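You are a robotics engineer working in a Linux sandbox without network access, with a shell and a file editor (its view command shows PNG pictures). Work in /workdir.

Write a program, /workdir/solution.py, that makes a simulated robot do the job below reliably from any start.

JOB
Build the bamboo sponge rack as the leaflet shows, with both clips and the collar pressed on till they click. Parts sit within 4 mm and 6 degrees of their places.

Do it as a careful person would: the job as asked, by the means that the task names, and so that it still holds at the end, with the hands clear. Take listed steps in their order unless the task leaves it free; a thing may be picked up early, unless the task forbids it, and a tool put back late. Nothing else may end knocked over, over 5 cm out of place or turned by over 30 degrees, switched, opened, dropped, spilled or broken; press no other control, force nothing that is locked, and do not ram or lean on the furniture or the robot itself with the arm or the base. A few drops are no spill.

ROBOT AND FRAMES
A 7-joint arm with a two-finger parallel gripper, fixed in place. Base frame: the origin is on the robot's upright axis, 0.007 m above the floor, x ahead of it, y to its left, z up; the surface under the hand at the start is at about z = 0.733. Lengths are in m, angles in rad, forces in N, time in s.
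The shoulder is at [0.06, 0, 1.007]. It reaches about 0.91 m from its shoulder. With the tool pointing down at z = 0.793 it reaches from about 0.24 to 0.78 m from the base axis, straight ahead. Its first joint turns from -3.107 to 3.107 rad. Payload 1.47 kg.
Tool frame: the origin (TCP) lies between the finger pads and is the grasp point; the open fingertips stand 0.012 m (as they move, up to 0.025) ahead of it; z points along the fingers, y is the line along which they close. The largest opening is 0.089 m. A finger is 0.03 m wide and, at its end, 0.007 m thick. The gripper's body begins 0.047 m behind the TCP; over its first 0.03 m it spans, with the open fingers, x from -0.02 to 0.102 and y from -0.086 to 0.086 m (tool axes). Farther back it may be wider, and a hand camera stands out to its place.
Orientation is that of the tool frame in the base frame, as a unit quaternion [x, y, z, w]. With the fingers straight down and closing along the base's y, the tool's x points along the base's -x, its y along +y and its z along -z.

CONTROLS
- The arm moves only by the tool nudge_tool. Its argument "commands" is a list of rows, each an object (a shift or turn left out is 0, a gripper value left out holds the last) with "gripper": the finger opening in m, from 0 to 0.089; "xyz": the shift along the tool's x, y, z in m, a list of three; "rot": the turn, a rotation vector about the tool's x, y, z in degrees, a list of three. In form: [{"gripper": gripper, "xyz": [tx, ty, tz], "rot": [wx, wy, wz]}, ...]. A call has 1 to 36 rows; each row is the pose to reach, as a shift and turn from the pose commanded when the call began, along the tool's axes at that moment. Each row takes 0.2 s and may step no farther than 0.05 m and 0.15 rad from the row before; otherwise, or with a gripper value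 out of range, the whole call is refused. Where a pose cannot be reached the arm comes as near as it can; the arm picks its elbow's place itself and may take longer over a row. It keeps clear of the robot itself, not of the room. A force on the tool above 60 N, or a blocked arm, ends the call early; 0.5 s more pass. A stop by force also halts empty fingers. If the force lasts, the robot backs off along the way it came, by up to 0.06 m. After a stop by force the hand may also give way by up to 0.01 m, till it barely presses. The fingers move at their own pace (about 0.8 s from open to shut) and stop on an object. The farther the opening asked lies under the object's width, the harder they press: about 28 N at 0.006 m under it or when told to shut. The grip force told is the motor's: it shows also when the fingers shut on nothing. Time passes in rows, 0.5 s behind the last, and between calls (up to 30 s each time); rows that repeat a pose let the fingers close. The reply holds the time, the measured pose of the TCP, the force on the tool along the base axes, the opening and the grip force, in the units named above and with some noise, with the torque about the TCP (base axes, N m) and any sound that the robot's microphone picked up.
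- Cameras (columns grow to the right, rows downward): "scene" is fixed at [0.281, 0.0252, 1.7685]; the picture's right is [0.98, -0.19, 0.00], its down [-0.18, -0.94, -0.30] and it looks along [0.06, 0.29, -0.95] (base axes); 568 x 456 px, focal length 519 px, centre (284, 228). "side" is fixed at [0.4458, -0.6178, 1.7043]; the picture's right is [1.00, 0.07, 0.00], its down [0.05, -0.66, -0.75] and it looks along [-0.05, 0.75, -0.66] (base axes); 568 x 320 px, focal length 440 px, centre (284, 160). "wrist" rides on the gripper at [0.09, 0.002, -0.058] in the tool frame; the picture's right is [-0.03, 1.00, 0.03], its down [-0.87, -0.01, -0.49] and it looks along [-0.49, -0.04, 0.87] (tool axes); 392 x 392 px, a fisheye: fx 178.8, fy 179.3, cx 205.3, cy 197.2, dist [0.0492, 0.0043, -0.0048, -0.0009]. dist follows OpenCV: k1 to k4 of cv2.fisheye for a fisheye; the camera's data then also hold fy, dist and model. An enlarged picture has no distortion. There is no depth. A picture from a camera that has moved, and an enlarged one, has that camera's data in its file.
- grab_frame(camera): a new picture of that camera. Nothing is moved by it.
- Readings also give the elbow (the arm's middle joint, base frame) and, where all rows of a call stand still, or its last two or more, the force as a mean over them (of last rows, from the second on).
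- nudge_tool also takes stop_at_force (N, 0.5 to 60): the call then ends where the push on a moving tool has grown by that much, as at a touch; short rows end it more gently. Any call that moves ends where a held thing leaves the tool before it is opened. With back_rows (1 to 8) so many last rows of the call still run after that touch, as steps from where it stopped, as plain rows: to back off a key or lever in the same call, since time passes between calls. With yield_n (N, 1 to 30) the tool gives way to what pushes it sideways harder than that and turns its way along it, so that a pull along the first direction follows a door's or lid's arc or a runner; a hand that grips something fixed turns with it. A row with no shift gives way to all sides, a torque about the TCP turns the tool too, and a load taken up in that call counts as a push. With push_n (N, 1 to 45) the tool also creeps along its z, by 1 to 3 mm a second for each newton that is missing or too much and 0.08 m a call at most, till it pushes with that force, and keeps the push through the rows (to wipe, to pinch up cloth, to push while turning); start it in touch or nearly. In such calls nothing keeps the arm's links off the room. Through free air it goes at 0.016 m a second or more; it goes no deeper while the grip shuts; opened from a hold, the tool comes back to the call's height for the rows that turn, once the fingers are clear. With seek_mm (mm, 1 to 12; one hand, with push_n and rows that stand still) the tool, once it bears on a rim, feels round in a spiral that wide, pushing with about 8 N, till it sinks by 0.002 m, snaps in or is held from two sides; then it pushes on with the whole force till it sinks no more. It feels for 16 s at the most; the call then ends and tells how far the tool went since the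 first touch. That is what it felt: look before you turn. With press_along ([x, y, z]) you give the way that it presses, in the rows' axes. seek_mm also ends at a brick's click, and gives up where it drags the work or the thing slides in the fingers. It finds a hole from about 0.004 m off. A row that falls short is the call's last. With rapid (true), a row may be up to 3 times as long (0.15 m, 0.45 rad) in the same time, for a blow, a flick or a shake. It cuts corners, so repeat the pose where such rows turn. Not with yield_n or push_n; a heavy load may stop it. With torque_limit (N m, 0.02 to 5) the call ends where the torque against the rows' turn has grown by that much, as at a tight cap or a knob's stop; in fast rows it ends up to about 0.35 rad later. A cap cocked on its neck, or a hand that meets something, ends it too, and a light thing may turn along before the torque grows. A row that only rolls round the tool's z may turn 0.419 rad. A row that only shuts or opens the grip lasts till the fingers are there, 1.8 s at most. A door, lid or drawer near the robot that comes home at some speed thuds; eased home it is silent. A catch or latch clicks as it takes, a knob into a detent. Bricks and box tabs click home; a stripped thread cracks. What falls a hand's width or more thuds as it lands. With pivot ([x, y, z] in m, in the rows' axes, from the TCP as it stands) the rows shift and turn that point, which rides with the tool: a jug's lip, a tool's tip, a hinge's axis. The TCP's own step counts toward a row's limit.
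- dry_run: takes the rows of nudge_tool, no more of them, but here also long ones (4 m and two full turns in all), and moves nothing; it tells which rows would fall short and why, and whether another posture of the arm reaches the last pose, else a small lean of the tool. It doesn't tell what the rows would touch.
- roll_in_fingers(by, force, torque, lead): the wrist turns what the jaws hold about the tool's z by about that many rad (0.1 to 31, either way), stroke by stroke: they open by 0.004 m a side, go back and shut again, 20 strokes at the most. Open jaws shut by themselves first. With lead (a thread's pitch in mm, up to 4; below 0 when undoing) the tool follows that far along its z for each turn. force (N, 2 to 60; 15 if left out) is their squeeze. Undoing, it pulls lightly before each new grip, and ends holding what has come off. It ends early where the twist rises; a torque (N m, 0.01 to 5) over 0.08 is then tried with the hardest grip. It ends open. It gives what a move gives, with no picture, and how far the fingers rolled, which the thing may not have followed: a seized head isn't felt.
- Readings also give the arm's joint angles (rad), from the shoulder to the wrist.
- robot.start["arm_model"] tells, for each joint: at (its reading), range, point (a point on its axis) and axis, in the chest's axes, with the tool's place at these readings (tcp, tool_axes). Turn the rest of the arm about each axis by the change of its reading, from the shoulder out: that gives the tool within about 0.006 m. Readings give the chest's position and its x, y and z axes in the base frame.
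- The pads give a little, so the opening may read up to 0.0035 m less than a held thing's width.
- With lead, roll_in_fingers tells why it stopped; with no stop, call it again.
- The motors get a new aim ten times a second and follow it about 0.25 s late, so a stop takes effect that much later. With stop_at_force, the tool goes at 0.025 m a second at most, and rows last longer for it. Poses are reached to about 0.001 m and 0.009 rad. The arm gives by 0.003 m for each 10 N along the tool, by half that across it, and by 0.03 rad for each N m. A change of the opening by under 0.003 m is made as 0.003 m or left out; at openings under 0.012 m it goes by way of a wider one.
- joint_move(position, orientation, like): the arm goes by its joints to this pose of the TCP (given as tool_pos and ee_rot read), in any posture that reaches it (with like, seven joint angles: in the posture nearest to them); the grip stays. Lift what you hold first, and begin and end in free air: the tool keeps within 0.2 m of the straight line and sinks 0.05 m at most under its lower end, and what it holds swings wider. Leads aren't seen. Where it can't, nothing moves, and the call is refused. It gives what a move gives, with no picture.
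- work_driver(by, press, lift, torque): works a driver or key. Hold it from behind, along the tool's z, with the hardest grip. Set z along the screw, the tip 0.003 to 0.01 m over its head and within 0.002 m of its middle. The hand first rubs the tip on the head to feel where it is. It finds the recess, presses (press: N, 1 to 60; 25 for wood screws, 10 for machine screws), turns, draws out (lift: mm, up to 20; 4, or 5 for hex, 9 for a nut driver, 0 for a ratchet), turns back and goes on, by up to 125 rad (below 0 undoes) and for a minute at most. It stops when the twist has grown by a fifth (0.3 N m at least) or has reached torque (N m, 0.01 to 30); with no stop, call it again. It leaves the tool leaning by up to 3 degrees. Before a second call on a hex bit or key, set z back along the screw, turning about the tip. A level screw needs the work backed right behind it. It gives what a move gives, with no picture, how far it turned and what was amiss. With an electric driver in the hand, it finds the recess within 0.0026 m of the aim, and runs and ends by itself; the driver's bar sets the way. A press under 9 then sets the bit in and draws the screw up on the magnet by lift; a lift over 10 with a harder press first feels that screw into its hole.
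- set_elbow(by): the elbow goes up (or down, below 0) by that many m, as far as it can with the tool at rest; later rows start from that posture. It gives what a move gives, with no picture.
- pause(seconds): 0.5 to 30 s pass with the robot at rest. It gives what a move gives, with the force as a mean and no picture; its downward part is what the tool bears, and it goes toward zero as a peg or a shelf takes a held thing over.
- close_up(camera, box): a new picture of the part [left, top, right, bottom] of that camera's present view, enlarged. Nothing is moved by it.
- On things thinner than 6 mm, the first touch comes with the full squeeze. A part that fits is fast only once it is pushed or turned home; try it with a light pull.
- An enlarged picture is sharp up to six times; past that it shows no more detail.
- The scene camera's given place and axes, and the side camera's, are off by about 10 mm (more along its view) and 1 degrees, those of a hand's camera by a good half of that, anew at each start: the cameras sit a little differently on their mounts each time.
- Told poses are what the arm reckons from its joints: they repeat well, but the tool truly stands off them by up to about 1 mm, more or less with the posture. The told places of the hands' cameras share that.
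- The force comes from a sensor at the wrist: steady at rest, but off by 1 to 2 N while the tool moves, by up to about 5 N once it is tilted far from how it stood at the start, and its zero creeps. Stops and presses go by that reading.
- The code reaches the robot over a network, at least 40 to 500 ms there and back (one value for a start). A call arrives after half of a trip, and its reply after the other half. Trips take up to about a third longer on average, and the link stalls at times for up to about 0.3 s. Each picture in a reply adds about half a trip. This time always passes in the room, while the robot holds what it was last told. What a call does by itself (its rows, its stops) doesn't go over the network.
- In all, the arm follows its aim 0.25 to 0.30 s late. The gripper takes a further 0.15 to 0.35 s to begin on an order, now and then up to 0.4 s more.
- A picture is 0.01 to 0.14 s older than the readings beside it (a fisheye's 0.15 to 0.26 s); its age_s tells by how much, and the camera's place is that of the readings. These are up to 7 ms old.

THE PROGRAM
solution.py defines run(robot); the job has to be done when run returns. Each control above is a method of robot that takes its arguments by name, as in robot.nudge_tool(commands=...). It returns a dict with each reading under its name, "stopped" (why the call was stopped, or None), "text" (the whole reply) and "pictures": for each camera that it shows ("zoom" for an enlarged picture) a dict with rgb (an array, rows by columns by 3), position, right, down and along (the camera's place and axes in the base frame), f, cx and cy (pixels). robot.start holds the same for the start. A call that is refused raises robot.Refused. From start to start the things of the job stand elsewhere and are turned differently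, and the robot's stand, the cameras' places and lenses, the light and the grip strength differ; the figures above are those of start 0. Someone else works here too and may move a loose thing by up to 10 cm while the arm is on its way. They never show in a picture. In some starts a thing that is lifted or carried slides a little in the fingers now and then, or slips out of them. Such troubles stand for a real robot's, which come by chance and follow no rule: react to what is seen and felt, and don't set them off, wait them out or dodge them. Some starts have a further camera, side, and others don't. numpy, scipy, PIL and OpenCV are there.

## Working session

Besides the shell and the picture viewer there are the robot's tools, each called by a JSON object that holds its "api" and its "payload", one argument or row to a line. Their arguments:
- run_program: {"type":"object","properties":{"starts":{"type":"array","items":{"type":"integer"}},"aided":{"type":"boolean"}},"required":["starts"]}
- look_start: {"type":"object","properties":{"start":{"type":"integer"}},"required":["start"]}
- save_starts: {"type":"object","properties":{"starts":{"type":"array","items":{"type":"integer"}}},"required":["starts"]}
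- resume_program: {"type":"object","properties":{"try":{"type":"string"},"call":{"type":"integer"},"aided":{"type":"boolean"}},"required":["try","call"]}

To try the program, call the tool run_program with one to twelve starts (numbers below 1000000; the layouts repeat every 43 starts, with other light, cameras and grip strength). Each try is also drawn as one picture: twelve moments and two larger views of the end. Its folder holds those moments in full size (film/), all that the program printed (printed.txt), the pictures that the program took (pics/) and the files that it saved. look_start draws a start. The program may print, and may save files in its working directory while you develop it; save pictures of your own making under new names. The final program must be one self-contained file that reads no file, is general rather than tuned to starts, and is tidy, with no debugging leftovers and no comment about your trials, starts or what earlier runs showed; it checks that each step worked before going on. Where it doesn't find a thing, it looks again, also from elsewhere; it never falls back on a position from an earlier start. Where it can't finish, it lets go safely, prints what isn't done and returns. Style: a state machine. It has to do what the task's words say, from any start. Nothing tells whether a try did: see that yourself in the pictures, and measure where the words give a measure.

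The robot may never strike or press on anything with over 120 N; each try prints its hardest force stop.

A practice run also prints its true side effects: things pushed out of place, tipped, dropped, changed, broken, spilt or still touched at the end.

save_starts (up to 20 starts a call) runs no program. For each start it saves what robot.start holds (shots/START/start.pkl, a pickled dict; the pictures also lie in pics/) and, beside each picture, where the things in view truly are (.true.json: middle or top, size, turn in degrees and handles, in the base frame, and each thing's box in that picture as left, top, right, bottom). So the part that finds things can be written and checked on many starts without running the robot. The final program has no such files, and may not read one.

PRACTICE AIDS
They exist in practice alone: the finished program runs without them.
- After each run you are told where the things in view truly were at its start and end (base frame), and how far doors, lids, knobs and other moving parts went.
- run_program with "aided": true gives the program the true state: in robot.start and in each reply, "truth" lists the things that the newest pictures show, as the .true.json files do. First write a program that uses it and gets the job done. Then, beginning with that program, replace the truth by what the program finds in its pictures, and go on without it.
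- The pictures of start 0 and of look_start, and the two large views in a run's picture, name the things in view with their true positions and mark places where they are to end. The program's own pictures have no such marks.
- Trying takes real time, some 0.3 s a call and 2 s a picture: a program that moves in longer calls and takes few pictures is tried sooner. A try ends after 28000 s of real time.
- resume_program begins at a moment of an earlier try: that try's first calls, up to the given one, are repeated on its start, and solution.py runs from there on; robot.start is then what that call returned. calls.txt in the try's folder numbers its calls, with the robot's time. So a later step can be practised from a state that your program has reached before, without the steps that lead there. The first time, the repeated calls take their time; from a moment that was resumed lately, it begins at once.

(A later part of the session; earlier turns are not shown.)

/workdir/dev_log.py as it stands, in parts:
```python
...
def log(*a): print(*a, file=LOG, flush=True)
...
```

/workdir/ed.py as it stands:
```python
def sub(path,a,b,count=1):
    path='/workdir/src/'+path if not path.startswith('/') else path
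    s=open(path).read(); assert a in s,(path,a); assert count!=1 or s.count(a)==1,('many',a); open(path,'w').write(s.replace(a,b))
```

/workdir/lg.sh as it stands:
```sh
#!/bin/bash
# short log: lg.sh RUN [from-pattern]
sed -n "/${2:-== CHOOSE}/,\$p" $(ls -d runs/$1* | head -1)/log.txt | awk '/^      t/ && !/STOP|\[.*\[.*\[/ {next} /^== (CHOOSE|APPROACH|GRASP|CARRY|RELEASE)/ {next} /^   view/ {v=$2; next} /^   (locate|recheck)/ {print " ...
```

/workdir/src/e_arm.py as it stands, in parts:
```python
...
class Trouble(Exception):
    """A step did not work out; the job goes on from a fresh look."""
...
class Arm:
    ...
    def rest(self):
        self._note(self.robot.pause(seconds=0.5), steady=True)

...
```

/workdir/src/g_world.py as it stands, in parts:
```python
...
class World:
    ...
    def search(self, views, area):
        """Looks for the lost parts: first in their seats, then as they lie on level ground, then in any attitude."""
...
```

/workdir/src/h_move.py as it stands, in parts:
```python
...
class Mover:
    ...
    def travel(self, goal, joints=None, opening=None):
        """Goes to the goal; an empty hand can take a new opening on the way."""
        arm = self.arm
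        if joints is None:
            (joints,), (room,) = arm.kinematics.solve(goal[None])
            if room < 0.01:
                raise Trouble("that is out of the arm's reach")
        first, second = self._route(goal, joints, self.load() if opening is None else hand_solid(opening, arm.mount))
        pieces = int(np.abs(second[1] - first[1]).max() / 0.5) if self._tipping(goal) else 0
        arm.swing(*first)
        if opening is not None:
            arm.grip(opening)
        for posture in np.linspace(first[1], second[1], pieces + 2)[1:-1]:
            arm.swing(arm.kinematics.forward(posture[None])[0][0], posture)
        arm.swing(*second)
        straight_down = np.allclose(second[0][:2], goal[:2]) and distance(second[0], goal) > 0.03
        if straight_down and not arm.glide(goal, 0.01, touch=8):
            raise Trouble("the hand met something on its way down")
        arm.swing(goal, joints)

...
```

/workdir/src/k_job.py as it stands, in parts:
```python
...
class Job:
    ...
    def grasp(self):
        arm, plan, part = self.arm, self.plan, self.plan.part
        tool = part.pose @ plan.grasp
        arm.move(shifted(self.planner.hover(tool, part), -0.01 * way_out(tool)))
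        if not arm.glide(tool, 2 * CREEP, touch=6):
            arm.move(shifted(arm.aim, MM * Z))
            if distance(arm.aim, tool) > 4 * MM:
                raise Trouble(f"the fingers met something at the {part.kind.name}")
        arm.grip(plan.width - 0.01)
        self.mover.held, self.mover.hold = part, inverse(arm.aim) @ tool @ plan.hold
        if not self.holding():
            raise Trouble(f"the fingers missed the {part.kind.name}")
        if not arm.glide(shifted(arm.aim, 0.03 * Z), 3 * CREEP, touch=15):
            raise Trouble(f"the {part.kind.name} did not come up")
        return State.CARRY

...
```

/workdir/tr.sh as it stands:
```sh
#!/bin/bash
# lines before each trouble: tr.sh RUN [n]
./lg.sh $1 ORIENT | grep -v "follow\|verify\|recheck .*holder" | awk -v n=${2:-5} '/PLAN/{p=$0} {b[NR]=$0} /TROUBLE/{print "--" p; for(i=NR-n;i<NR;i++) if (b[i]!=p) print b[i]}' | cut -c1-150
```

```bash
cd /workdir && cat src/e_arm.py
```

```text
# ---------------------------------------------------------------------------------------- the arm

WIDEST = 0.089
SETTLE_FORCE, PRESS_FORCE = 7.0, 48.0
CREEP = 1.5 * MM        # the length of a row where a touch is to be felt
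ROUGH_BOARD = 0.75       # a first guess at the height of the work


class Trouble(Exception):
    """A step did not work out; the job goes on from a fresh look."""


def fingertip(opening):
    """How far the fingertips stand ahead of the TCP."""
    return float(np.sqrt(0.055 ** 2 - (0.0355 - (WIDEST - opening) / 2) ** 2) - 0.03)


def finger_shape(opening):
    """The fingers' outline as the wrist camera sees it, in the tool frame."""
    shape = Shape(1.0)
    tip, pad = fingertip(opening) / MM, opening / 2 / MM
    chains = [[(15.1, 2.2, -1.7), (15.1, 7.2, -1.7), (15.1, 7.2, -14)],
              [(13, 0, -1.7), (-14.7, 0, -1.7), (-14.7, 0, -31)]]
    for side, chain in itertools.product((-1, 1), chains):
        corners = np.add(chain, (0, pad, tip)) * (1, side, 1)
        for a, b in zip(corners, corners[1:]):
            shape.line(a, b, X, X)
        shape.fill((-14, side * (pad + 1), tip - 30), (14, side * (pad + 7), tip - 3))
    return shape.done(1)


def hand_solid(opening, mount):
    """The hand in the tool frame, as it hides things; with a mount, as it needs room: with camera and hull."""
    tip, pad = fingertip(opening) / MM, opening / 2 / MM
    boxes = [[(-22, -45, -77), (22, 45, -47)], [(-39, -53, -150), (39, 53, -77)],
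             [(-66, -22, -145), (-39, 22, -90)], [(-47, -47, -290), (47, 47, -150)]]
    knuckle = np.interp(pad, (0, 12, 22, 44), (58, 55, 53, 42))
    steps = [(0, 16, 7.2), (16, 38, 11.5), (38, 46, 20), (46, 56, 34), (56, 64, 44), (64, tip + 100, knuckle)]
    for side, (near, far, thick) in itertools.product((-1, 1), steps):
        boxes.append([(-16, side * pad, tip - far), (16, side * (pad + thick), tip - near)])
    if mount is None:
        return Solid.of_corners(np.array(boxes) * MM)
    lens = mount[:3, 3] / MM
    boxes += [[lens + (-13, -14, -38), lens + (27, 14, 12)], [(39, -8, -130), lens + (10, 8, -30)]]
    backs = [pose(np.multiply((0, side * (pad + 7.2), tip), MM), side * 0.42 * X) @ pose((0, -side * 3 * MM, -0.03))
             for side in (-1, 1)]
    return Solid.union([Solid.of_corners(np.array(boxes) * MM), Solid(backs, [(0.016, 3 * MM, 0.03)] * 2)])


def limb_solid(points):
    """Upper arm, forearm and wrist, from the points on the joints' axes."""
    frames, halves = [], []
    for a, b, radius in ((0, 3, 0.075), (3, 5, 0.065), (5, 6, 0.05)):
        way = points[b] - points[a]
        frames.append(pose(points[a] + way / 2, turn_onto(Z, way)))
        halves.append((radius, radius, np.linalg.norm(way) / 2 + (0.05 if b < 6 else 0)))
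    return Solid(frames, halves)


def pointing_down(yaw, lean=0.0):
    """The tool's axes with its x (the camera's side) at the yaw, leaning about its y."""
    return (pose(turn=yaw * Z) @ pose(turn=np.pi * X) @ pose(turn=lean * Y))[:3, :3]


class Arm:
    """Moves the robot and takes its pictures."""

    def __init__(self, robot):
        self.robot, self.reading = robot, robot.start
        self.kinematics = Kinematics(robot.start)
        self.aim = pose(robot.start["tool_pos"], self.kinematics.tool[:3, :3])
        self.frames = {name: robot.grab_frame(camera=name)["pictures"][name] for name in ("scene", "wrist")}
        self.gains = {name: white_balance(frame["rgb"]) for name, frame in self.frames.items()}
        self.mount = inverse(self.aim) @ camera_pose(self.frames["wrist"])
        self.errors = {"scene": np.eye(4), "wrist": np.eye(4)}    # each camera's true pose in its told one
        self.steady, self.tare = True, np.zeros(3)
        self.pops = 0       # how many push fits were heard to come off
        self.clicks = 0     # how many were heard to go on, less those

    @property
    def joints(self):
        return np.array(self.reading["joint angles"])

    @property
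    def opening(self):
        return float(np.clip(self.reading["grip_width"], 0, WIDEST))

    @property
    def force(self):
        return np.array(self.reading.get("mean force", self.reading["ft_force"])) - self.tare

    @property
    def tool(self):
        return pose(self.reading["tool_pos"], Rotation.from_quat(self.reading["ee_rot"]).as_matrix())

    def _listen(self, reply):
        for sound in re.findall("click|snap|pop", " ".join(re.findall("heard.*", reply["text"]))):
            self.clicks += -1 if sound == "pop" else 1
            self.pops += sound == "pop"
        return reply

    def _note(self, reply, steady):
        self.reading, self.steady = self._listen(reply), steady

    def _lose_aim(self):
        """After a move that fell short, takes the pose where the arm comes to rest as the commanded one."""
        self.rest()
        self.aim = self.tool

    def glide(self, goal, pace=0.04, touch=None):
        """Moves straight to the goal, `pace` metres a row; tells whether it got there without a stop."""
        while True:
            step = inverse(self.aim) @ goal
            shift, turn = step[:3, 3], turn_of(step)
            count = 1 + int(max(np.linalg.norm(shift) / pace, np.linalg.norm(turn) / min(0.13, 8 * pace)))
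            shares = np.minimum(np.arange(1, count + 3) / count, 1)[:36]
            rows = [{"xyz": (share * shift).tolist(), "rot": np.degrees(share * turn).tolist()} for share in shares]
            guard = {"stop_at_force": float(touch)} if touch else {}
            self._note(self.robot.nudge_tool(commands=rows, **guard), steady=True)
            self.aim = self.aim @ pose(shares[-1] * shift, shares[-1] * turn)
            astray = distance(self.aim, self.tool) > 0.015 + 1.5 * MM * np.linalg.norm(self.force)
            if astray or self.reading["stopped"] or "out of reach" in self.reading["text"]:
                self._lose_aim()
                return False
            if shares[-1] == 1:
                return True

    def sweep(self, legs):
        """Runs through some legs (goal, pace, opening) in one call, with no pause between them."""
        rows, start = [], self.aim
        for goal, pace, opening in legs:
            step = inverse(start) @ goal
            count = 1 + int(max(distance(start, goal) / pace, np.linalg.norm(turn_of(step)) / 0.13))
            for share in np.arange(1, count + 1) / count:
                row = inverse(self.aim) @ start @ pose(share * step[:3, 3], share * turn_of(step))
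                rows.append({"xyz": row[:3, 3].tolist(), "rot": np.degrees(turn_of(row)).tolist(), "gripper": opening})
            start = goal
        self._note(self.robot.nudge_tool(commands=rows + rows[-1:] * 2), steady=True)
        self.aim = start
        if self.reading["stopped"] or "out of reach" in self.reading["text"]:
            self._lose_aim()
            raise Trouble("the arm was held up")

    def move(self, goal, pace=0.04):
        if not self.glide(goal, pace):
            raise Trouble("the arm was held up")

    def swing(self, goal, joints):
        """Moves by the joints to a pose, in a given posture."""
        if np.allclose(goal, self.aim, atol=1e-4) and np.abs(joints - self.joints).max() < 0.2:
            return
        try:
            reply = self.robot.joint_move(position=goal[:3, 3].tolist(), like=joints.tolist(),
                                          orientation=Rotation.from_matrix(goal[:3, :3]).as_quat().tolist())
        except self.robot.Refused as refusal:
            if np.abs(joints - self.joints).max() < 0.4:
                raise Trouble(f"the arm cannot go there: {refusal}") from refusal
            halfway = (joints + self.joints) / 2
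            self.swing(self.kinematics.forward(halfway[None])[0][0], halfway)
            self.swing(goal, joints)
            return
        self._note(reply, steady=False)
        self.aim = goal
        if reply["stopped"] or distance(goal, self.tool) > 0.005:
            self._lose_aim()
            raise Trouble("the arm was held up")

    def press(self, goal, level, force, run_up=()):
        """Creeps toward the goal till a touch, or sweeps through a run-up; then presses down in steps.

        It gives way to the side, ends at the force, at the level or one step past a click, and eases off.
        The result is the commanded place at which it clicked, or None.
        """
        self.tare += self.force
        clicks, home = self.clicks, None
        if run_up:
            self.sweep(run_up)
        else:
            self.glide(goal, CREEP, touch=6)
        start = self.aim
        while home is None and self.force[2] < force and self.tool[2, 3] > level:
            home = self.aim[:3, 3] if self.clicks > clicks else None
            give = np.clip(0.6 * self.force[:2], -2, 2)
            if distance(self.aim, start) > 0.06 or not self.glide(shifted(self.aim, np.append(give, -3.5) * MM), CREEP):
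                break
        if distance(self.aim, self.tool) > 2 * MM:
            self.glide(pose(self.tool[:3, 3] - MM * Z, start[:3, :3]), 3 * CREEP)
        return home

    def grip(self, opening, gently=False):
        steps = int(abs(opening - self.opening) / (3.3 * MM)) if gently else 0
        openings = np.clip([*np.linspace(self.opening, opening, steps + 1)[1:-1], *[opening] * 4], 0, WIDEST)
        self._note(self.robot.nudge_tool(commands=[{"gripper": float(width)} for width in openings]), steady=True)

    def rest(self):
        self._note(self.robot.pause(seconds=0.5), steady=True)

    def body(self, joints):
        """The whole arm in a posture."""
        tools, _, points = self.kinematics.forward(joints[None])
        return Solid.union([limb_solid(points[0]), hand_solid(self.opening, self.mount).at(tools[0])])

    def _close_up(self, name, low, high):
        data = self.frames[name]
        corners = np.array(list(itertools.product(*zip(low, high))))
        if data.get("model") == "fisheye":
            corners = cv2.fisheye.distortPoints(corners[None], np.eye(3), np.array(data["dist"], float))[0]
        pixels = corners * (data["f"], data.get("fy", data["f"])) + (data["cx"], data["cy"])
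        box = np.clip(np.sort(pixels, axis=0)[1:3] + [[-2], [2]], 0, data["rgb"].shape[1::-1])
        reply = self._listen(self.robot.close_up(camera=name, box=box.round().astype(int).ravel().tolist()))
        picture = reply["pictures"]["zoom"]
        return {**picture, "rgb": (picture["rgb"] * self.gains[name]).round().astype(np.uint8)}

    def _mosaic(self, name, low, high, tiles):
        """One picture of a window, given in tangents, pieced together from close-ups."""
        need = (high - low) / self.frames[name]["rgb"].shape[1::-1]
        counts = np.ceil(tiles * need / need.max() - 0.2).clip(1).astype(int)
        focal = float((counts / need).min())
        cuts = [np.linspace(0, size, n + 1).astype(int) for size, n in zip((high - low) * focal, counts)]
        rgb = np.zeros((cuts[1][-1], cuts[0][-1], 3), np.uint8)
        for (left, right), (top, bottom) in itertools.product(*[zip(cut, cut[1:]) for cut in cuts]):
            left, top = max(0, left - 6), max(0, top - 6)
            corner = low + np.divide((left, top), focal)
            tile = self._close_up(name, corner, low + np.divide((right, bottom), focal))
            ratio = tile["f"] / focal
            warp = np.c_[ratio * np.eye(2), corner * tile["f"] + (tile["cx"], tile["cy"]) + (ratio - 1) / 2]
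            piece = cv2.warpAffine(tile["rgb"].astype(np.float32), warp, (int(right - left), int(bottom - top)),
                                   flags=cv2.INTER_CUBIC | cv2.WARP_INVERSE_MAP, borderMode=cv2.BORDER_REPLICATE)
            place = rgb[top:bottom, left:right]
            shared = place.any(2)
            place[:] = np.clip(piece * (place[shared].sum(0) + 1) / (piece[shared].sum(0) + 1), 0, 255).round()
        return {**tile, "rgb": rgb, "f": focal, "cx": -low[0] * focal, "cy": -low[1] * focal}

    def look(self, name, points, margin=0.01, tiles=1):
        """A list with a close view of the points; it is empty if the camera does not have them in view."""
        data = self.frames[name]
        told = self.aim @ self.mount if name == "wrist" else camera_pose(data)
        field = (np.array([(0, 0), data["rgb"].shape[1::-1]]) - (data["cx"], data["cy"])) / data["f"]
        local = carry(inverse(told @ self.errors[name]), points)
        depth = np.maximum(local[:, 2:], 0.02)
        low = np.clip(((local[:, :2] - margin) / depth).min(0), *field.clip(-1.1, 1.1))
        high = np.clip(((local[:, :2] + margin) / depth).max(0), *field.clip(-1.1, 1.1))
        if (high - low).min() * data["f"] < 16:
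            return []
        if not self.steady:
            self.rest()
        picture = self._mosaic(name, low, high, tiles) if tiles > 1 else self._close_up(name, low, high)
        told = camera_pose(picture)
        if name == "scene":
            return [View(picture, told @ self.errors[name], self.body(self.joints))]
        tool = told @ inverse(self.mount)
        hand = hand_solid(self.opening, None).at(tool)
        return [View(picture, told @ self.errors[name], Solid(hand.frames, hand.halves + 0.4 * MM), tool)]
```

```bash
cd /workdir && for r in 045_start28 045_start66 045_start65; do echo == $r; ./tr.sh $r 4 | cut -c1-170; done; grep -h "left the tool" runs/0{36,37,38,41,45}*/log.txt | wc -l;  grep -h "^.*PLAN" runs/0{36,37,38,41,45}*/log.txt | wc -l
```

```text
== 045_start28
-- PLAN end panel seat 1 cost 1.3 from [229.1 56.4 66.] to [39.5 0. 78.4] w 9 open 25 lean [15. 15.2] tcp [0. 51.6 59.]
 board [0.58] 
v27 recheck end panel sure 0.75 n 204 moved [-0.2 0.2 -0.1][-0.1 0.1 0.]
 t 142.1 at [229.6 5.3 204.9] F [-0.3 0.7 0.] w 0.0 STOP the held thing left the tool ['stopped: the held thing left the tool; the commanded pose is n
-- PLAN scourer holder seat 9 cost 0.2 from [299.2 -0.9 19.8] to [104.9 -40.1 32.7] w 47 open 63 lean [0.3 0.] tcp [-0. -0. 18.6]
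 drift rail clip -0.6
 drift rail clip 0.8
 board [0.55, 0.55, 0.28, 0.3, 0.29, 0.25, 0.24] 
== 045_start66
-- PLAN end panel seat 1 cost 2.1 from [236.5 57.3 67.4] to [40.8 0. 81.] w 10 open 26 lean [15. 14.9] tcp [-0. 60.1 60.6]
 board [0.55, 0.53, 0.08, 0.16, 0.07, 0.15, 0.11] 
v27 recheck end panel sure 0.71 n 252 moved [-0.3 -0.8 0.3][0.2 -0.2 0.2]
 t 188.4 at [51. 59.3 242.8] F [0.1 0.7 0.4] w 0.0 STOP the held thing left the tool ['stopped: the held thing left the tool; the commanded pose is no
-- PLAN slat seat 4 cost 2.5 from [-113.9 135.6 10.7] to [-41.2 -36.6 56.9] w 9 open 25 lean [0. 0.1] tcp [-38.5 -0. 24.6]
 board [0.61] 
v69 recheck slat sure 0.79 n 141 moved [0.4 -0.2 0.][-0.1 -0.2 -0.1]
 t 518.3 at [-74.9 130.1 56.1] F [-0.1 0.5 -0.3] w 0.0 STOP stopped in row 5: the held thing left the tool 
== 045_start65
-- PLAN slat seat 5 cost 1.9 from [-407.7 77.5 -0.9] to [-39.5 -61. 54.6] w 8 open 24 lean [0.1 0.] tcp [-18.5 0. 24.3]
 hold sure [0.5, 0.48, 0.49] n 99 change [-0.5 0.6 -1.][0.1 -0.3 -0.4]
v94 locate sure 0.48 n 860 off [0.1 0.7 0.5][0.1 0.2 0.2] part-seat [-1.4 -0.1 22.2][0.3 0.9 0.3]
 t 618.3 at [-50.3 -59.7 88.4] F [-2. 0.8 1.9] w 8.4 STOP stopped in row 6: touch 
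 hold sure [0.53] n 104 change [-0.4 -0. -0.3][-0. -0.7 0.]
41
715
```

```bash
cd /workdir && python3 - <<'EOF'
import glob,re,collections
C=collections.Counter(); N=collections.Counter(); per=collections.Counter(); nxt=collections.Counter()
for f in sorted(glob.glob('runs/0*/log.txt')):
    if int(f[5:8])<36: continue
    L=open(f).read().split('\n'); k=None; n=0; idx=0
    if not any('PLAN' in l for l in L): continue
    seq=[]
    for i,l in enumerate(L):
        m=re.search(r'PLAN (.*?) seat',l)
        if m: k=m[1]; N[k]+=1; idx+=1
        if 'left the tool' in l:
            C[k]+=1; n+=1; seq.append((idx,k[-5:]))
            t=[x for x in L[i:i+8] if 'TROUBLE' in x]
            nxt[t[0][:50] if t else 'none']+=1
    per[n]+=1
    if seq: print(f[5:-8],seq)
print(C,N,per,nxt)
EOF
./lg.sh 045_start65 ORIENT | grep -n "PLAN\|TROUBLE\|part-seat" | sed -n 1,200p | awk '/seat 5/{p=1} /seat 6/{p=0} p' | cut -c1-150 | head -50
```

```text
036_start102 [(21, 'ollar')]
036_start45 [(9, ' rail')]
036_start46 [(13, 'ollar')]
036_start57 [(12, 'ollar')]
036_start59 [(2, 'slat'), (19, 'ollar'), (20, 'ollar')]
036_start61 [(13, 'ollar')]
037_start45 [(3, 'panel')]
037_start58 [(13, 'ollar')]
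037_start86 [(12, 'ollar')]
037_start9 [(12, 'ollar')]
037_start91 [(12, 'ollar')]
038_start130 [(13, 'ollar')]
038_start139 [(11, 'older'), (14, 'ollar')]
038_start141 [(12, 'ollar')]
038_start61 [(13, 'ollar')]
038_start86 [(12, 'ollar')]
038_start96 [(13, 'ollar')]
040_start23 [(21, 'ollar')]
040_start66 [(1, 'panel'), (3, 'panel'), (20, 'ollar')]
041_start20 [(12, 'ollar')]
041_start23 [(18, 'ollar')]
041_start24 [(10, ' clip'), (14, 'ollar')]
041_start31 [(13, 'ollar')]
041_start66 [(13, 'ollar')]
041_start70 [(5, 'slat'), (20, 'ollar')]
045_start113 [(10, 'older')]
045_start28 [(2, 'panel'), (15, 'ollar')]
045_start64 [(12, 'ollar')]
045_start65 [(13, 'ollar')]
045_start66 [(2, 'panel'), (8, 'slat'), (17, 'ollar')]
045_start68 [(13, 'ollar')]
045_start69 [(13, 'ollar')]
045_start70 [(12, 'ollar')]
045_start71 [(12, 'ollar')]
045_start73 [(12, 'ollar')]
Counter({'brush collar': 33, 'end panel': 5, 'slat': 3, 'scourer holder': 2, 'cloth rail': 1, 'rail clip': 1}) Counter({'slat': 260, 'rail clip': 155, 'end panel': 124, 'cloth rail': 68, 'scourer holder': 58, 'brush collar': 56, 'brush holder': 55}) Counter({1: 28, 0: 23, 2: 4, 3: 3}) Counter({'none': 31, '   TROUBLE': 14})
149: PLAN slat seat 5 cost 1.9 from [-407.7 77.5 -0.9] to [-39.5 -61. 54.6] w 8 open 24 lean [0.1 0.] tcp [-18.5 0. 24.3]
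157:v61 locate sure 0.67 n 396 off [0. 0.4 0.8][-0. 0.1 0.] part-seat [-0.2 0. 40.8][0. -0.5 -0.]
159:v62 locate sure 0.66 n 713 off [0.2 0.4 0.6][0. 0.1 -0.] part-seat [-1.3 0.3 21.7][0.2 1. 0.]
161:v63 locate sure 0.65 n 1032 off [0.3 0.4 0.6][0. 0.1 -0.] part-seat [-2. 0.3 20.6][0.2 1.3 -0.]
163:v64 locate sure 0.67 n 1009 off [0.2 0.3 0.5][-0. 0.2 0.] part-seat [-1. -0.6 21.][0. 0.2 0.2]
168:v66 locate sure 0.62 n 1038 off [0.3 0.4 0.4][0. 0.2 -0.] part-seat [0.4 0.1 31.4][0.2 -0.6 0.1]
170:v67 locate sure 0.64 n 1031 off [0.4 0.4 0.6][0.1 0.1 -0.] part-seat [-0.7 0.7 20.1][0.1 1.2 0.1]
172:v68 locate sure 0.66 n 986 off [0.3 0.4 0.6][0.1 0.1 -0.] part-seat [-1.4 1. 21.7][-0.1 1.6 0.2]
174:v69 locate sure 0.62 n 976 off [0.5 0.5 0.2][0.1 0.2 -0.] part-seat [-1.9 0.9 23.][-0. 1.3 0.2]
179:v71 locate sure 0.61 n 1038 off [0.4 0.6 0.2][0.1 0.1 -0.1] part-seat [-1.3 1.2 33.9][-0.1 -0.6 0.2]
182:v72 locate sure 0.57 n 1024 off [0.3 0.6 0.4][0.1 0.1 -0.2] part-seat [0.1 0.3 19.8][0.6 0.7 -0.3]
187:v74 locate sure 0.54 n 1025 off [-0. 0.8 0.2][0.1 0.1 -0.2] part-seat [1.4 0.8 36.2][0.3 -0.6 -0.2]
189:v75 locate sure 0.51 n 1025 off [-0. 0.9 0.2][0.2 0. -0.2] part-seat [-0.4 0.2 19.3][0.1 1.1 -0.1]
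194:v77 locate sure 0.49 n 966 off [-0. 0.8 0.3][0.2 -0. -0.2] part-seat [-3.3 -1.2 29.1][0.2 1. -0.4]
196:v78 locate sure 0.49 n 955 off [-0.2 0.6 0.2][0.2 0.1 -0.4] part-seat [-1.8 -0.4 20.6][-0. 1.6 0.1]
198:v79 locate sure 0.48 n 910 off [-0.1 0.6 0.][0.3 0.1 -0.3] part-seat [-1.1 -0.3 19.9][-0. 0.1 -0.1]
203:v81 locate sure 0.52 n 968 off [0.2 0.5 0.2][0.1 0.3 -0.2] part-seat [-2.1 -1.1 35.1][0.4 0.1 0.1]
206:v82 locate sure 0.51 n 1012 off [0.3 0.5 0.5][0. 0.1 -0.2] part-seat [-1.5 -0.2 24.4][0.5 1.9 0.2]
209:v83 locate sure 0.47 n 950 off [0.2 0.5 0.5][0.1 -0. -0.2] part-seat [-2.6 0.7 25.7][0.2 2.4 0.4]
211:v84 locate sure 0.47 n 946 off [0.2 0.4 0.5][0.1 0.2 -0.1] part-seat [-1.8 0.2 23.][0.4 1.4 0.1]
216:v86 locate sure 0.49 n 972 off [0.2 0.6 0.4][0. 0.2 -0.2] part-seat [-3.8 0.8 37.1][0.2 0.2 0.4]
219:v87 locate sure 0.48 n 1015 off [-0. 0.7 0.4][0.1 0. -0.1] part-seat [-2.9 0.8 27.5][-0. 0.9 0.2]
222:v88 locate sure 0.47 n 986 off [-0.1 0.5 0.7][-0. 0.1 0.1] part-seat [-1.8 0.7 25.3][0.5 -0.4 -0.2]
225:v89 locate sure 0.48 n 950 off [0. 0.5 0.5][0. 0.2 0.] part-seat [-1. 0.9 21.7][0.1 0.6 -0.1]
230:v91 locate sure 0.50 n 969 off [0.1 0.7 0.4][0.1 0.1 -0.] part-seat [1.8 -0.5 34.4][0.2 0.5 0.]
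232:v92 locate sure 0.51 n 938 off [0. 0.9 0.4][0.1 0. 0.] part-seat [-1.3 -1.3 20.7][-0.2 1.2 0.5]
234:v93 locate sure 0.48 n 868 off [-0. 0.8 0.3][0.2 0.1 0.1] part-seat [-0.6 -0. 20.3][0.3 1.5 -0.2]
236:v94 locate sure 0.48 n 860 off [0.1 0.7 0.5][0.1 0.2 0.2] part-seat [-1.4 -0.1 22.2][0.3 0.9 0.3]
239: TROUBLE
260: PLAN slat seat 5 cost 3.2 from [-411.7 89.5 -0.9] to [-39.5 -61. 54.6] w 8 open 24 lean [15. 14.9] tcp [-23.3 -0. 29.9]
268:v108 locate sure 0.58 n 288 off [-0.5 1.8 0.7][-0.2 -0. -0.3] part-seat [-0.5 -1.9 40.5][0.3 -0.5 0.3]
270:v109 locate sure 0.57 n 528 off [-0.3 1.9 0.7][-0.2 0.1 -0.3] part-seat [-0.8 0.5 19.7][0.2 -0.3 0.2]
272:v110 locate sure 0.54 n 725 off [-0.2 1.8 1.][-0.2 0.1 -0.3] part-seat [-0.2 0.1 0.1][0.1 -0.5 -0.]
276:v111 locate sure 0.55 n 738 off [-0.3 1.7 1.][-0.1 -0.1 -0.3] part-seat [0.1 0.2 0.][-0.1 -0.5 -0.1]
```

```bash
cd /workdir && grep -B7 -A4 "left the tool" runs/045_start64/log.txt | cut -c1-190; echo; ./lg.sh 045_start65 ORIENT | sed -n 149,186p | cut -c1-150
```

```text
      t 838.9 at [108.9  41.4 140.4] F [-1.8  0.   4.5] w 29.3  
      t 840.7 at [108.7  41.5 140.3] F [-1.6 -0.3  7.8] w 29.3  
      t 842.5 at [108.6  41.5 140.2] F [-1.9 -0.6 11.4] w 29.7  
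      t 844.3 at [108.8  41.7 140. ] F [-2.6 -0.6 15.6] w 29.9  
      t 846.1 at [109.2  42.  139.8] F [-2.5 -0.5 18.7] w 30.4  
      t 848.0 at [109.1  41.7 139.6] F [-1.6 -0.6 21.3] w 30.8  
      t 849.8 at [108.1  40.8 138.8] F [-2.9 -1.1 26. ] w 31.9  ['heard: snap']
      t 852.3 at [107.1  40.2 139.3] F [-0.9 -0.4  2.1] w 29.3 STOP stopped in row 5: the held thing left the tool 
      t 853.5 at [106.9  40.1 139.4] F [-0.9 -0.6  2.3] w 29.3  
      t 855.4 at [108.4  40.8 160.1] F [-0.7 -0.2 -0.3] w 28.8  
      t 856.8 at [107.4  41.2 183. ] F [-0.8  0.1 -0.6] w 28.8  
== CHECK real 1026 sim 856.8

 PLAN slat seat 5 cost 1.9 from [-407.7 77.5 -0.9] to [-39.5 -61. 54.6] w 8 open 24 lean [0.1 0.] tcp [-18.5 0. 24.3]
 board [0.55, 0.55, 0.49, 0.29, 0.31, 0.29, 0.26] 
v58 recheck brush holder sure 0.85 n 221 moved [-0. 0. 0.][-0. -0. -0.]
v58 recheck scourer holder sure 0.81 n 138 moved [-0. 0. -0.][0. 0. 0.]
v59 recheck slat sure 0.93 n 144 moved [0.1 0.4 -0.2][0.1 0.2 -0.1]
 board [0.59] 
== INSERT real 642 sim 421.8
 hold sure [0.79] n 88 change [-0.1 0. -0.5][-0. 0.5 -0.]
v61 locate sure 0.67 n 396 off [0. 0.4 0.8][-0. 0.1 0.] part-seat [-0.2 0. 40.8][0. -0.5 -0.]
 hold sure [0.81] n 89 change [-0.6 0.1 -1.6][-0. -1.2 -0.1]
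v62 locate sure 0.66 n 713 off [0.2 0.4 0.6][0. 0.1 -0.] part-seat [-1.3 0.3 21.7][0.2 1. 0.]
 hold sure [0.76] n 87 change [-0.4 -0.1 -1.4][-0. -1.1 0.]
v63 locate sure 0.65 n 1032 off [0.3 0.4 0.6][0. 0.1 -0.] part-seat [-2. 0.3 20.6][0.2 1.3 -0.]
 hold sure [0.69] n 100 change [-0.5 0.4 -1.1][-0.1 -0.4 -0.3]
v64 locate sure 0.67 n 1009 off [0.2 0.3 0.5][-0. 0.2 0.] part-seat [-1. -0.6 21.][0. 0.2 0.2]
 t 439.5 at [-56.2 -60.9 88.7] F [-0.6 -0.5 0.2] w 8.4 STOP stopped in row 6: touch 
 hold sure [0.71] n 100 change [-0.6 0.2 -1.4][-0. -0.8 -0.1]
== INSERT real 693 sim 450.3
 hold sure [0.74] n 99 change [0.3 -0.2 0.9][0. 1.5 0.2]
v66 locate sure 0.62 n 1038 off [0.3 0.4 0.4][0. 0.2 -0.] part-seat [0.4 0.1 31.4][0.2 -0.6 0.1]
 hold sure [0.72] n 100 change [-0.4 -0. -0.7][-0. -1. 0.]
v67 locate sure 0.64 n 1031 off [0.4 0.4 0.6][0.1 0.1 -0.] part-seat [-0.7 0.7 20.1][0.1 1.2 0.1]
 hold sure [0.66] n 101 change [-0.4 -0.2 -1.1][-0. -1.2 0.1]
v68 locate sure 0.66 n 986 off [0.3 0.4 0.6][0.1 0.1 -0.] part-seat [-1.4 1. 21.7][-0.1 1.6 0.2]
 hold sure [0.67] n 101 change [-0.2 -0. -0.7][-0. -0.4 -0.1]
v69 locate sure 0.62 n 976 off [0.5 0.5 0.2][0.1 0.2 -0.] part-seat [-1.9 0.9 23.][-0. 1.3 0.2]
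 t 466.6 at [-55. -59.8 92.3] F [-2.2 -0.1 0.8] w 8.4 STOP stopped in row 4: touch 
 hold sure [0.63] n 101 change [-0.3 0.5 -0.1][-0.1 -0.1 -0.5]
== INSERT real 764 sim 481.4
 hold sure [0.75] n 100 change [0.3 -0.1 1.2][-0. 0.8 0.4]
v71 locate sure 0.61 n 1038 off [0.4 0.6 0.2][0.1 0.1 -0.1] part-seat [-1.3 1.2 33.9][-0.1 -0.6 0.2]
 t 485.7 at [-54.2 -59.7 93.3] F [-0.4 -0.1 -0.3] w 8.4 STOP stopped in row 6: touch 
 hold sure [0.73] n 100 change [-0. -0.1 0.5][-0. -0.1 0.1]
v72 locate sure 0.57 n 1024 off [0.3 0.6 0.4][0.1 0.1 -0.2] part-seat [0.1 0.3 19.8][0.6 0.7 -0.3]
 t 492.6 at [-54. -58.7 93.4] F [-2.1 -1.7 2.5] w 8.4 STOP stopped in row 5: touch 
 hold sure [0.68] n 101 change [-0.2 -0.1 -0.1][-0. -0.6 -0.1]
== INSERT real 811 sim 503.2
 hold sure [0.75] n 100 change [0.2 -0.1 1.1][-0. 1.1 0.2]
```

```bash
cd /workdir && PYTHONPATH=. python3 - <<'EOF'
from ed import sub
sub('e_arm.py', """        self.rest()
        self.aim = self.tool
""", """        self.hindrance = self.reading["stopped"] or "the arm fell short"
        self.rest()
        self.aim = self.tool
""")
sub('e_arm.py', """        self.pops = 0       # how many push fits were heard to come off
        self.clicks = 0     # how many were heard to go on, less those
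""", """        self.hindrance = None   # why the last move that fell short did so
        self.pops = 0           # how many push fits were heard to come off
        self.clicks = 0         # how many were heard to go on, less those
""")
s=open('src/e_arm.py').read(); print(s.count('Trouble("the arm was held up")'))
open('src/e_arm.py','w').write(s.replace('Trouble("the arm was held up")','Trouble(self.hindrance)'))
sub('h_move.py','Trouble("the hand met something on its way down")','Trouble(arm.hindrance)')
sub('k_job.py','did not come up")','did not come up ({arm.hindrance})")')
EOF
./build.sh; awk 'length>120' solution.py; python3 - <<'EOF'
import ast,re,collections
src=open('/workdir/solution.py').read(); t=ast.parse(src)
words=collections.Counter(re.findall(r'[A-Za-z_]\w*',src))
defs=set()
for n in ast.walk(t):
    if isinstance(n,(ast.FunctionDef,ast.ClassDef)): defs.add(n.name)
    if isinstance(n,ast.Name) and isinstance(n.ctx,ast.Store): defs.add(n.id)
    if isinstance(n,ast.Attribute) and isinstance(n.ctx,ast.Store): defs.add(n.attr)
    if isinstance(n,ast.alias): defs.add(n.asname or n.name)
    if isinstance(n,ast.arg): defs.add(n.arg)
print('once:',sorted(d for d in defs if words[d]<2))
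EOF
grep -n "open(\|pickle\|print(\|import os\|time\.sleep" solution.py; grep -n -i "trial\|earlier run\|start [0-9]\|debug\|todo\|truth" solution.py; wc solution.py
```

```text
3
once: ['__getitem__', 'approach', 'check', 'choose', 'drag', 'finish', 'give_up', 'insert', 'inspect', 'make_room', 'nudge', 'orient', 'recover', 'refasten', 'release', 'rush', 'set_down', 'true_up']
2148:            print(f"Could not {state.value}: {trouble}.")
2485:            print(f"Not sure: a {part.kind.name} is in its place, but was not heard to click.")
2513:            print("Not sure: a clip or the collar is in its place, but was not heard to stay on.")
2593:            print(f"Not done: a {seat.kind.name} is not in its place.")
1151:        trials = poses[:count, None] @ moves.reshape(count, -1, 4, 4)
1152:        scores = score(trials.reshape(-1, 4, 4), width).reshape(count, -1)
1153:        poses = trials[np.arange(count), scores.argmax(1)][np.argsort(-scores.max(1))]
  2599  16388 135686 solution.py
```

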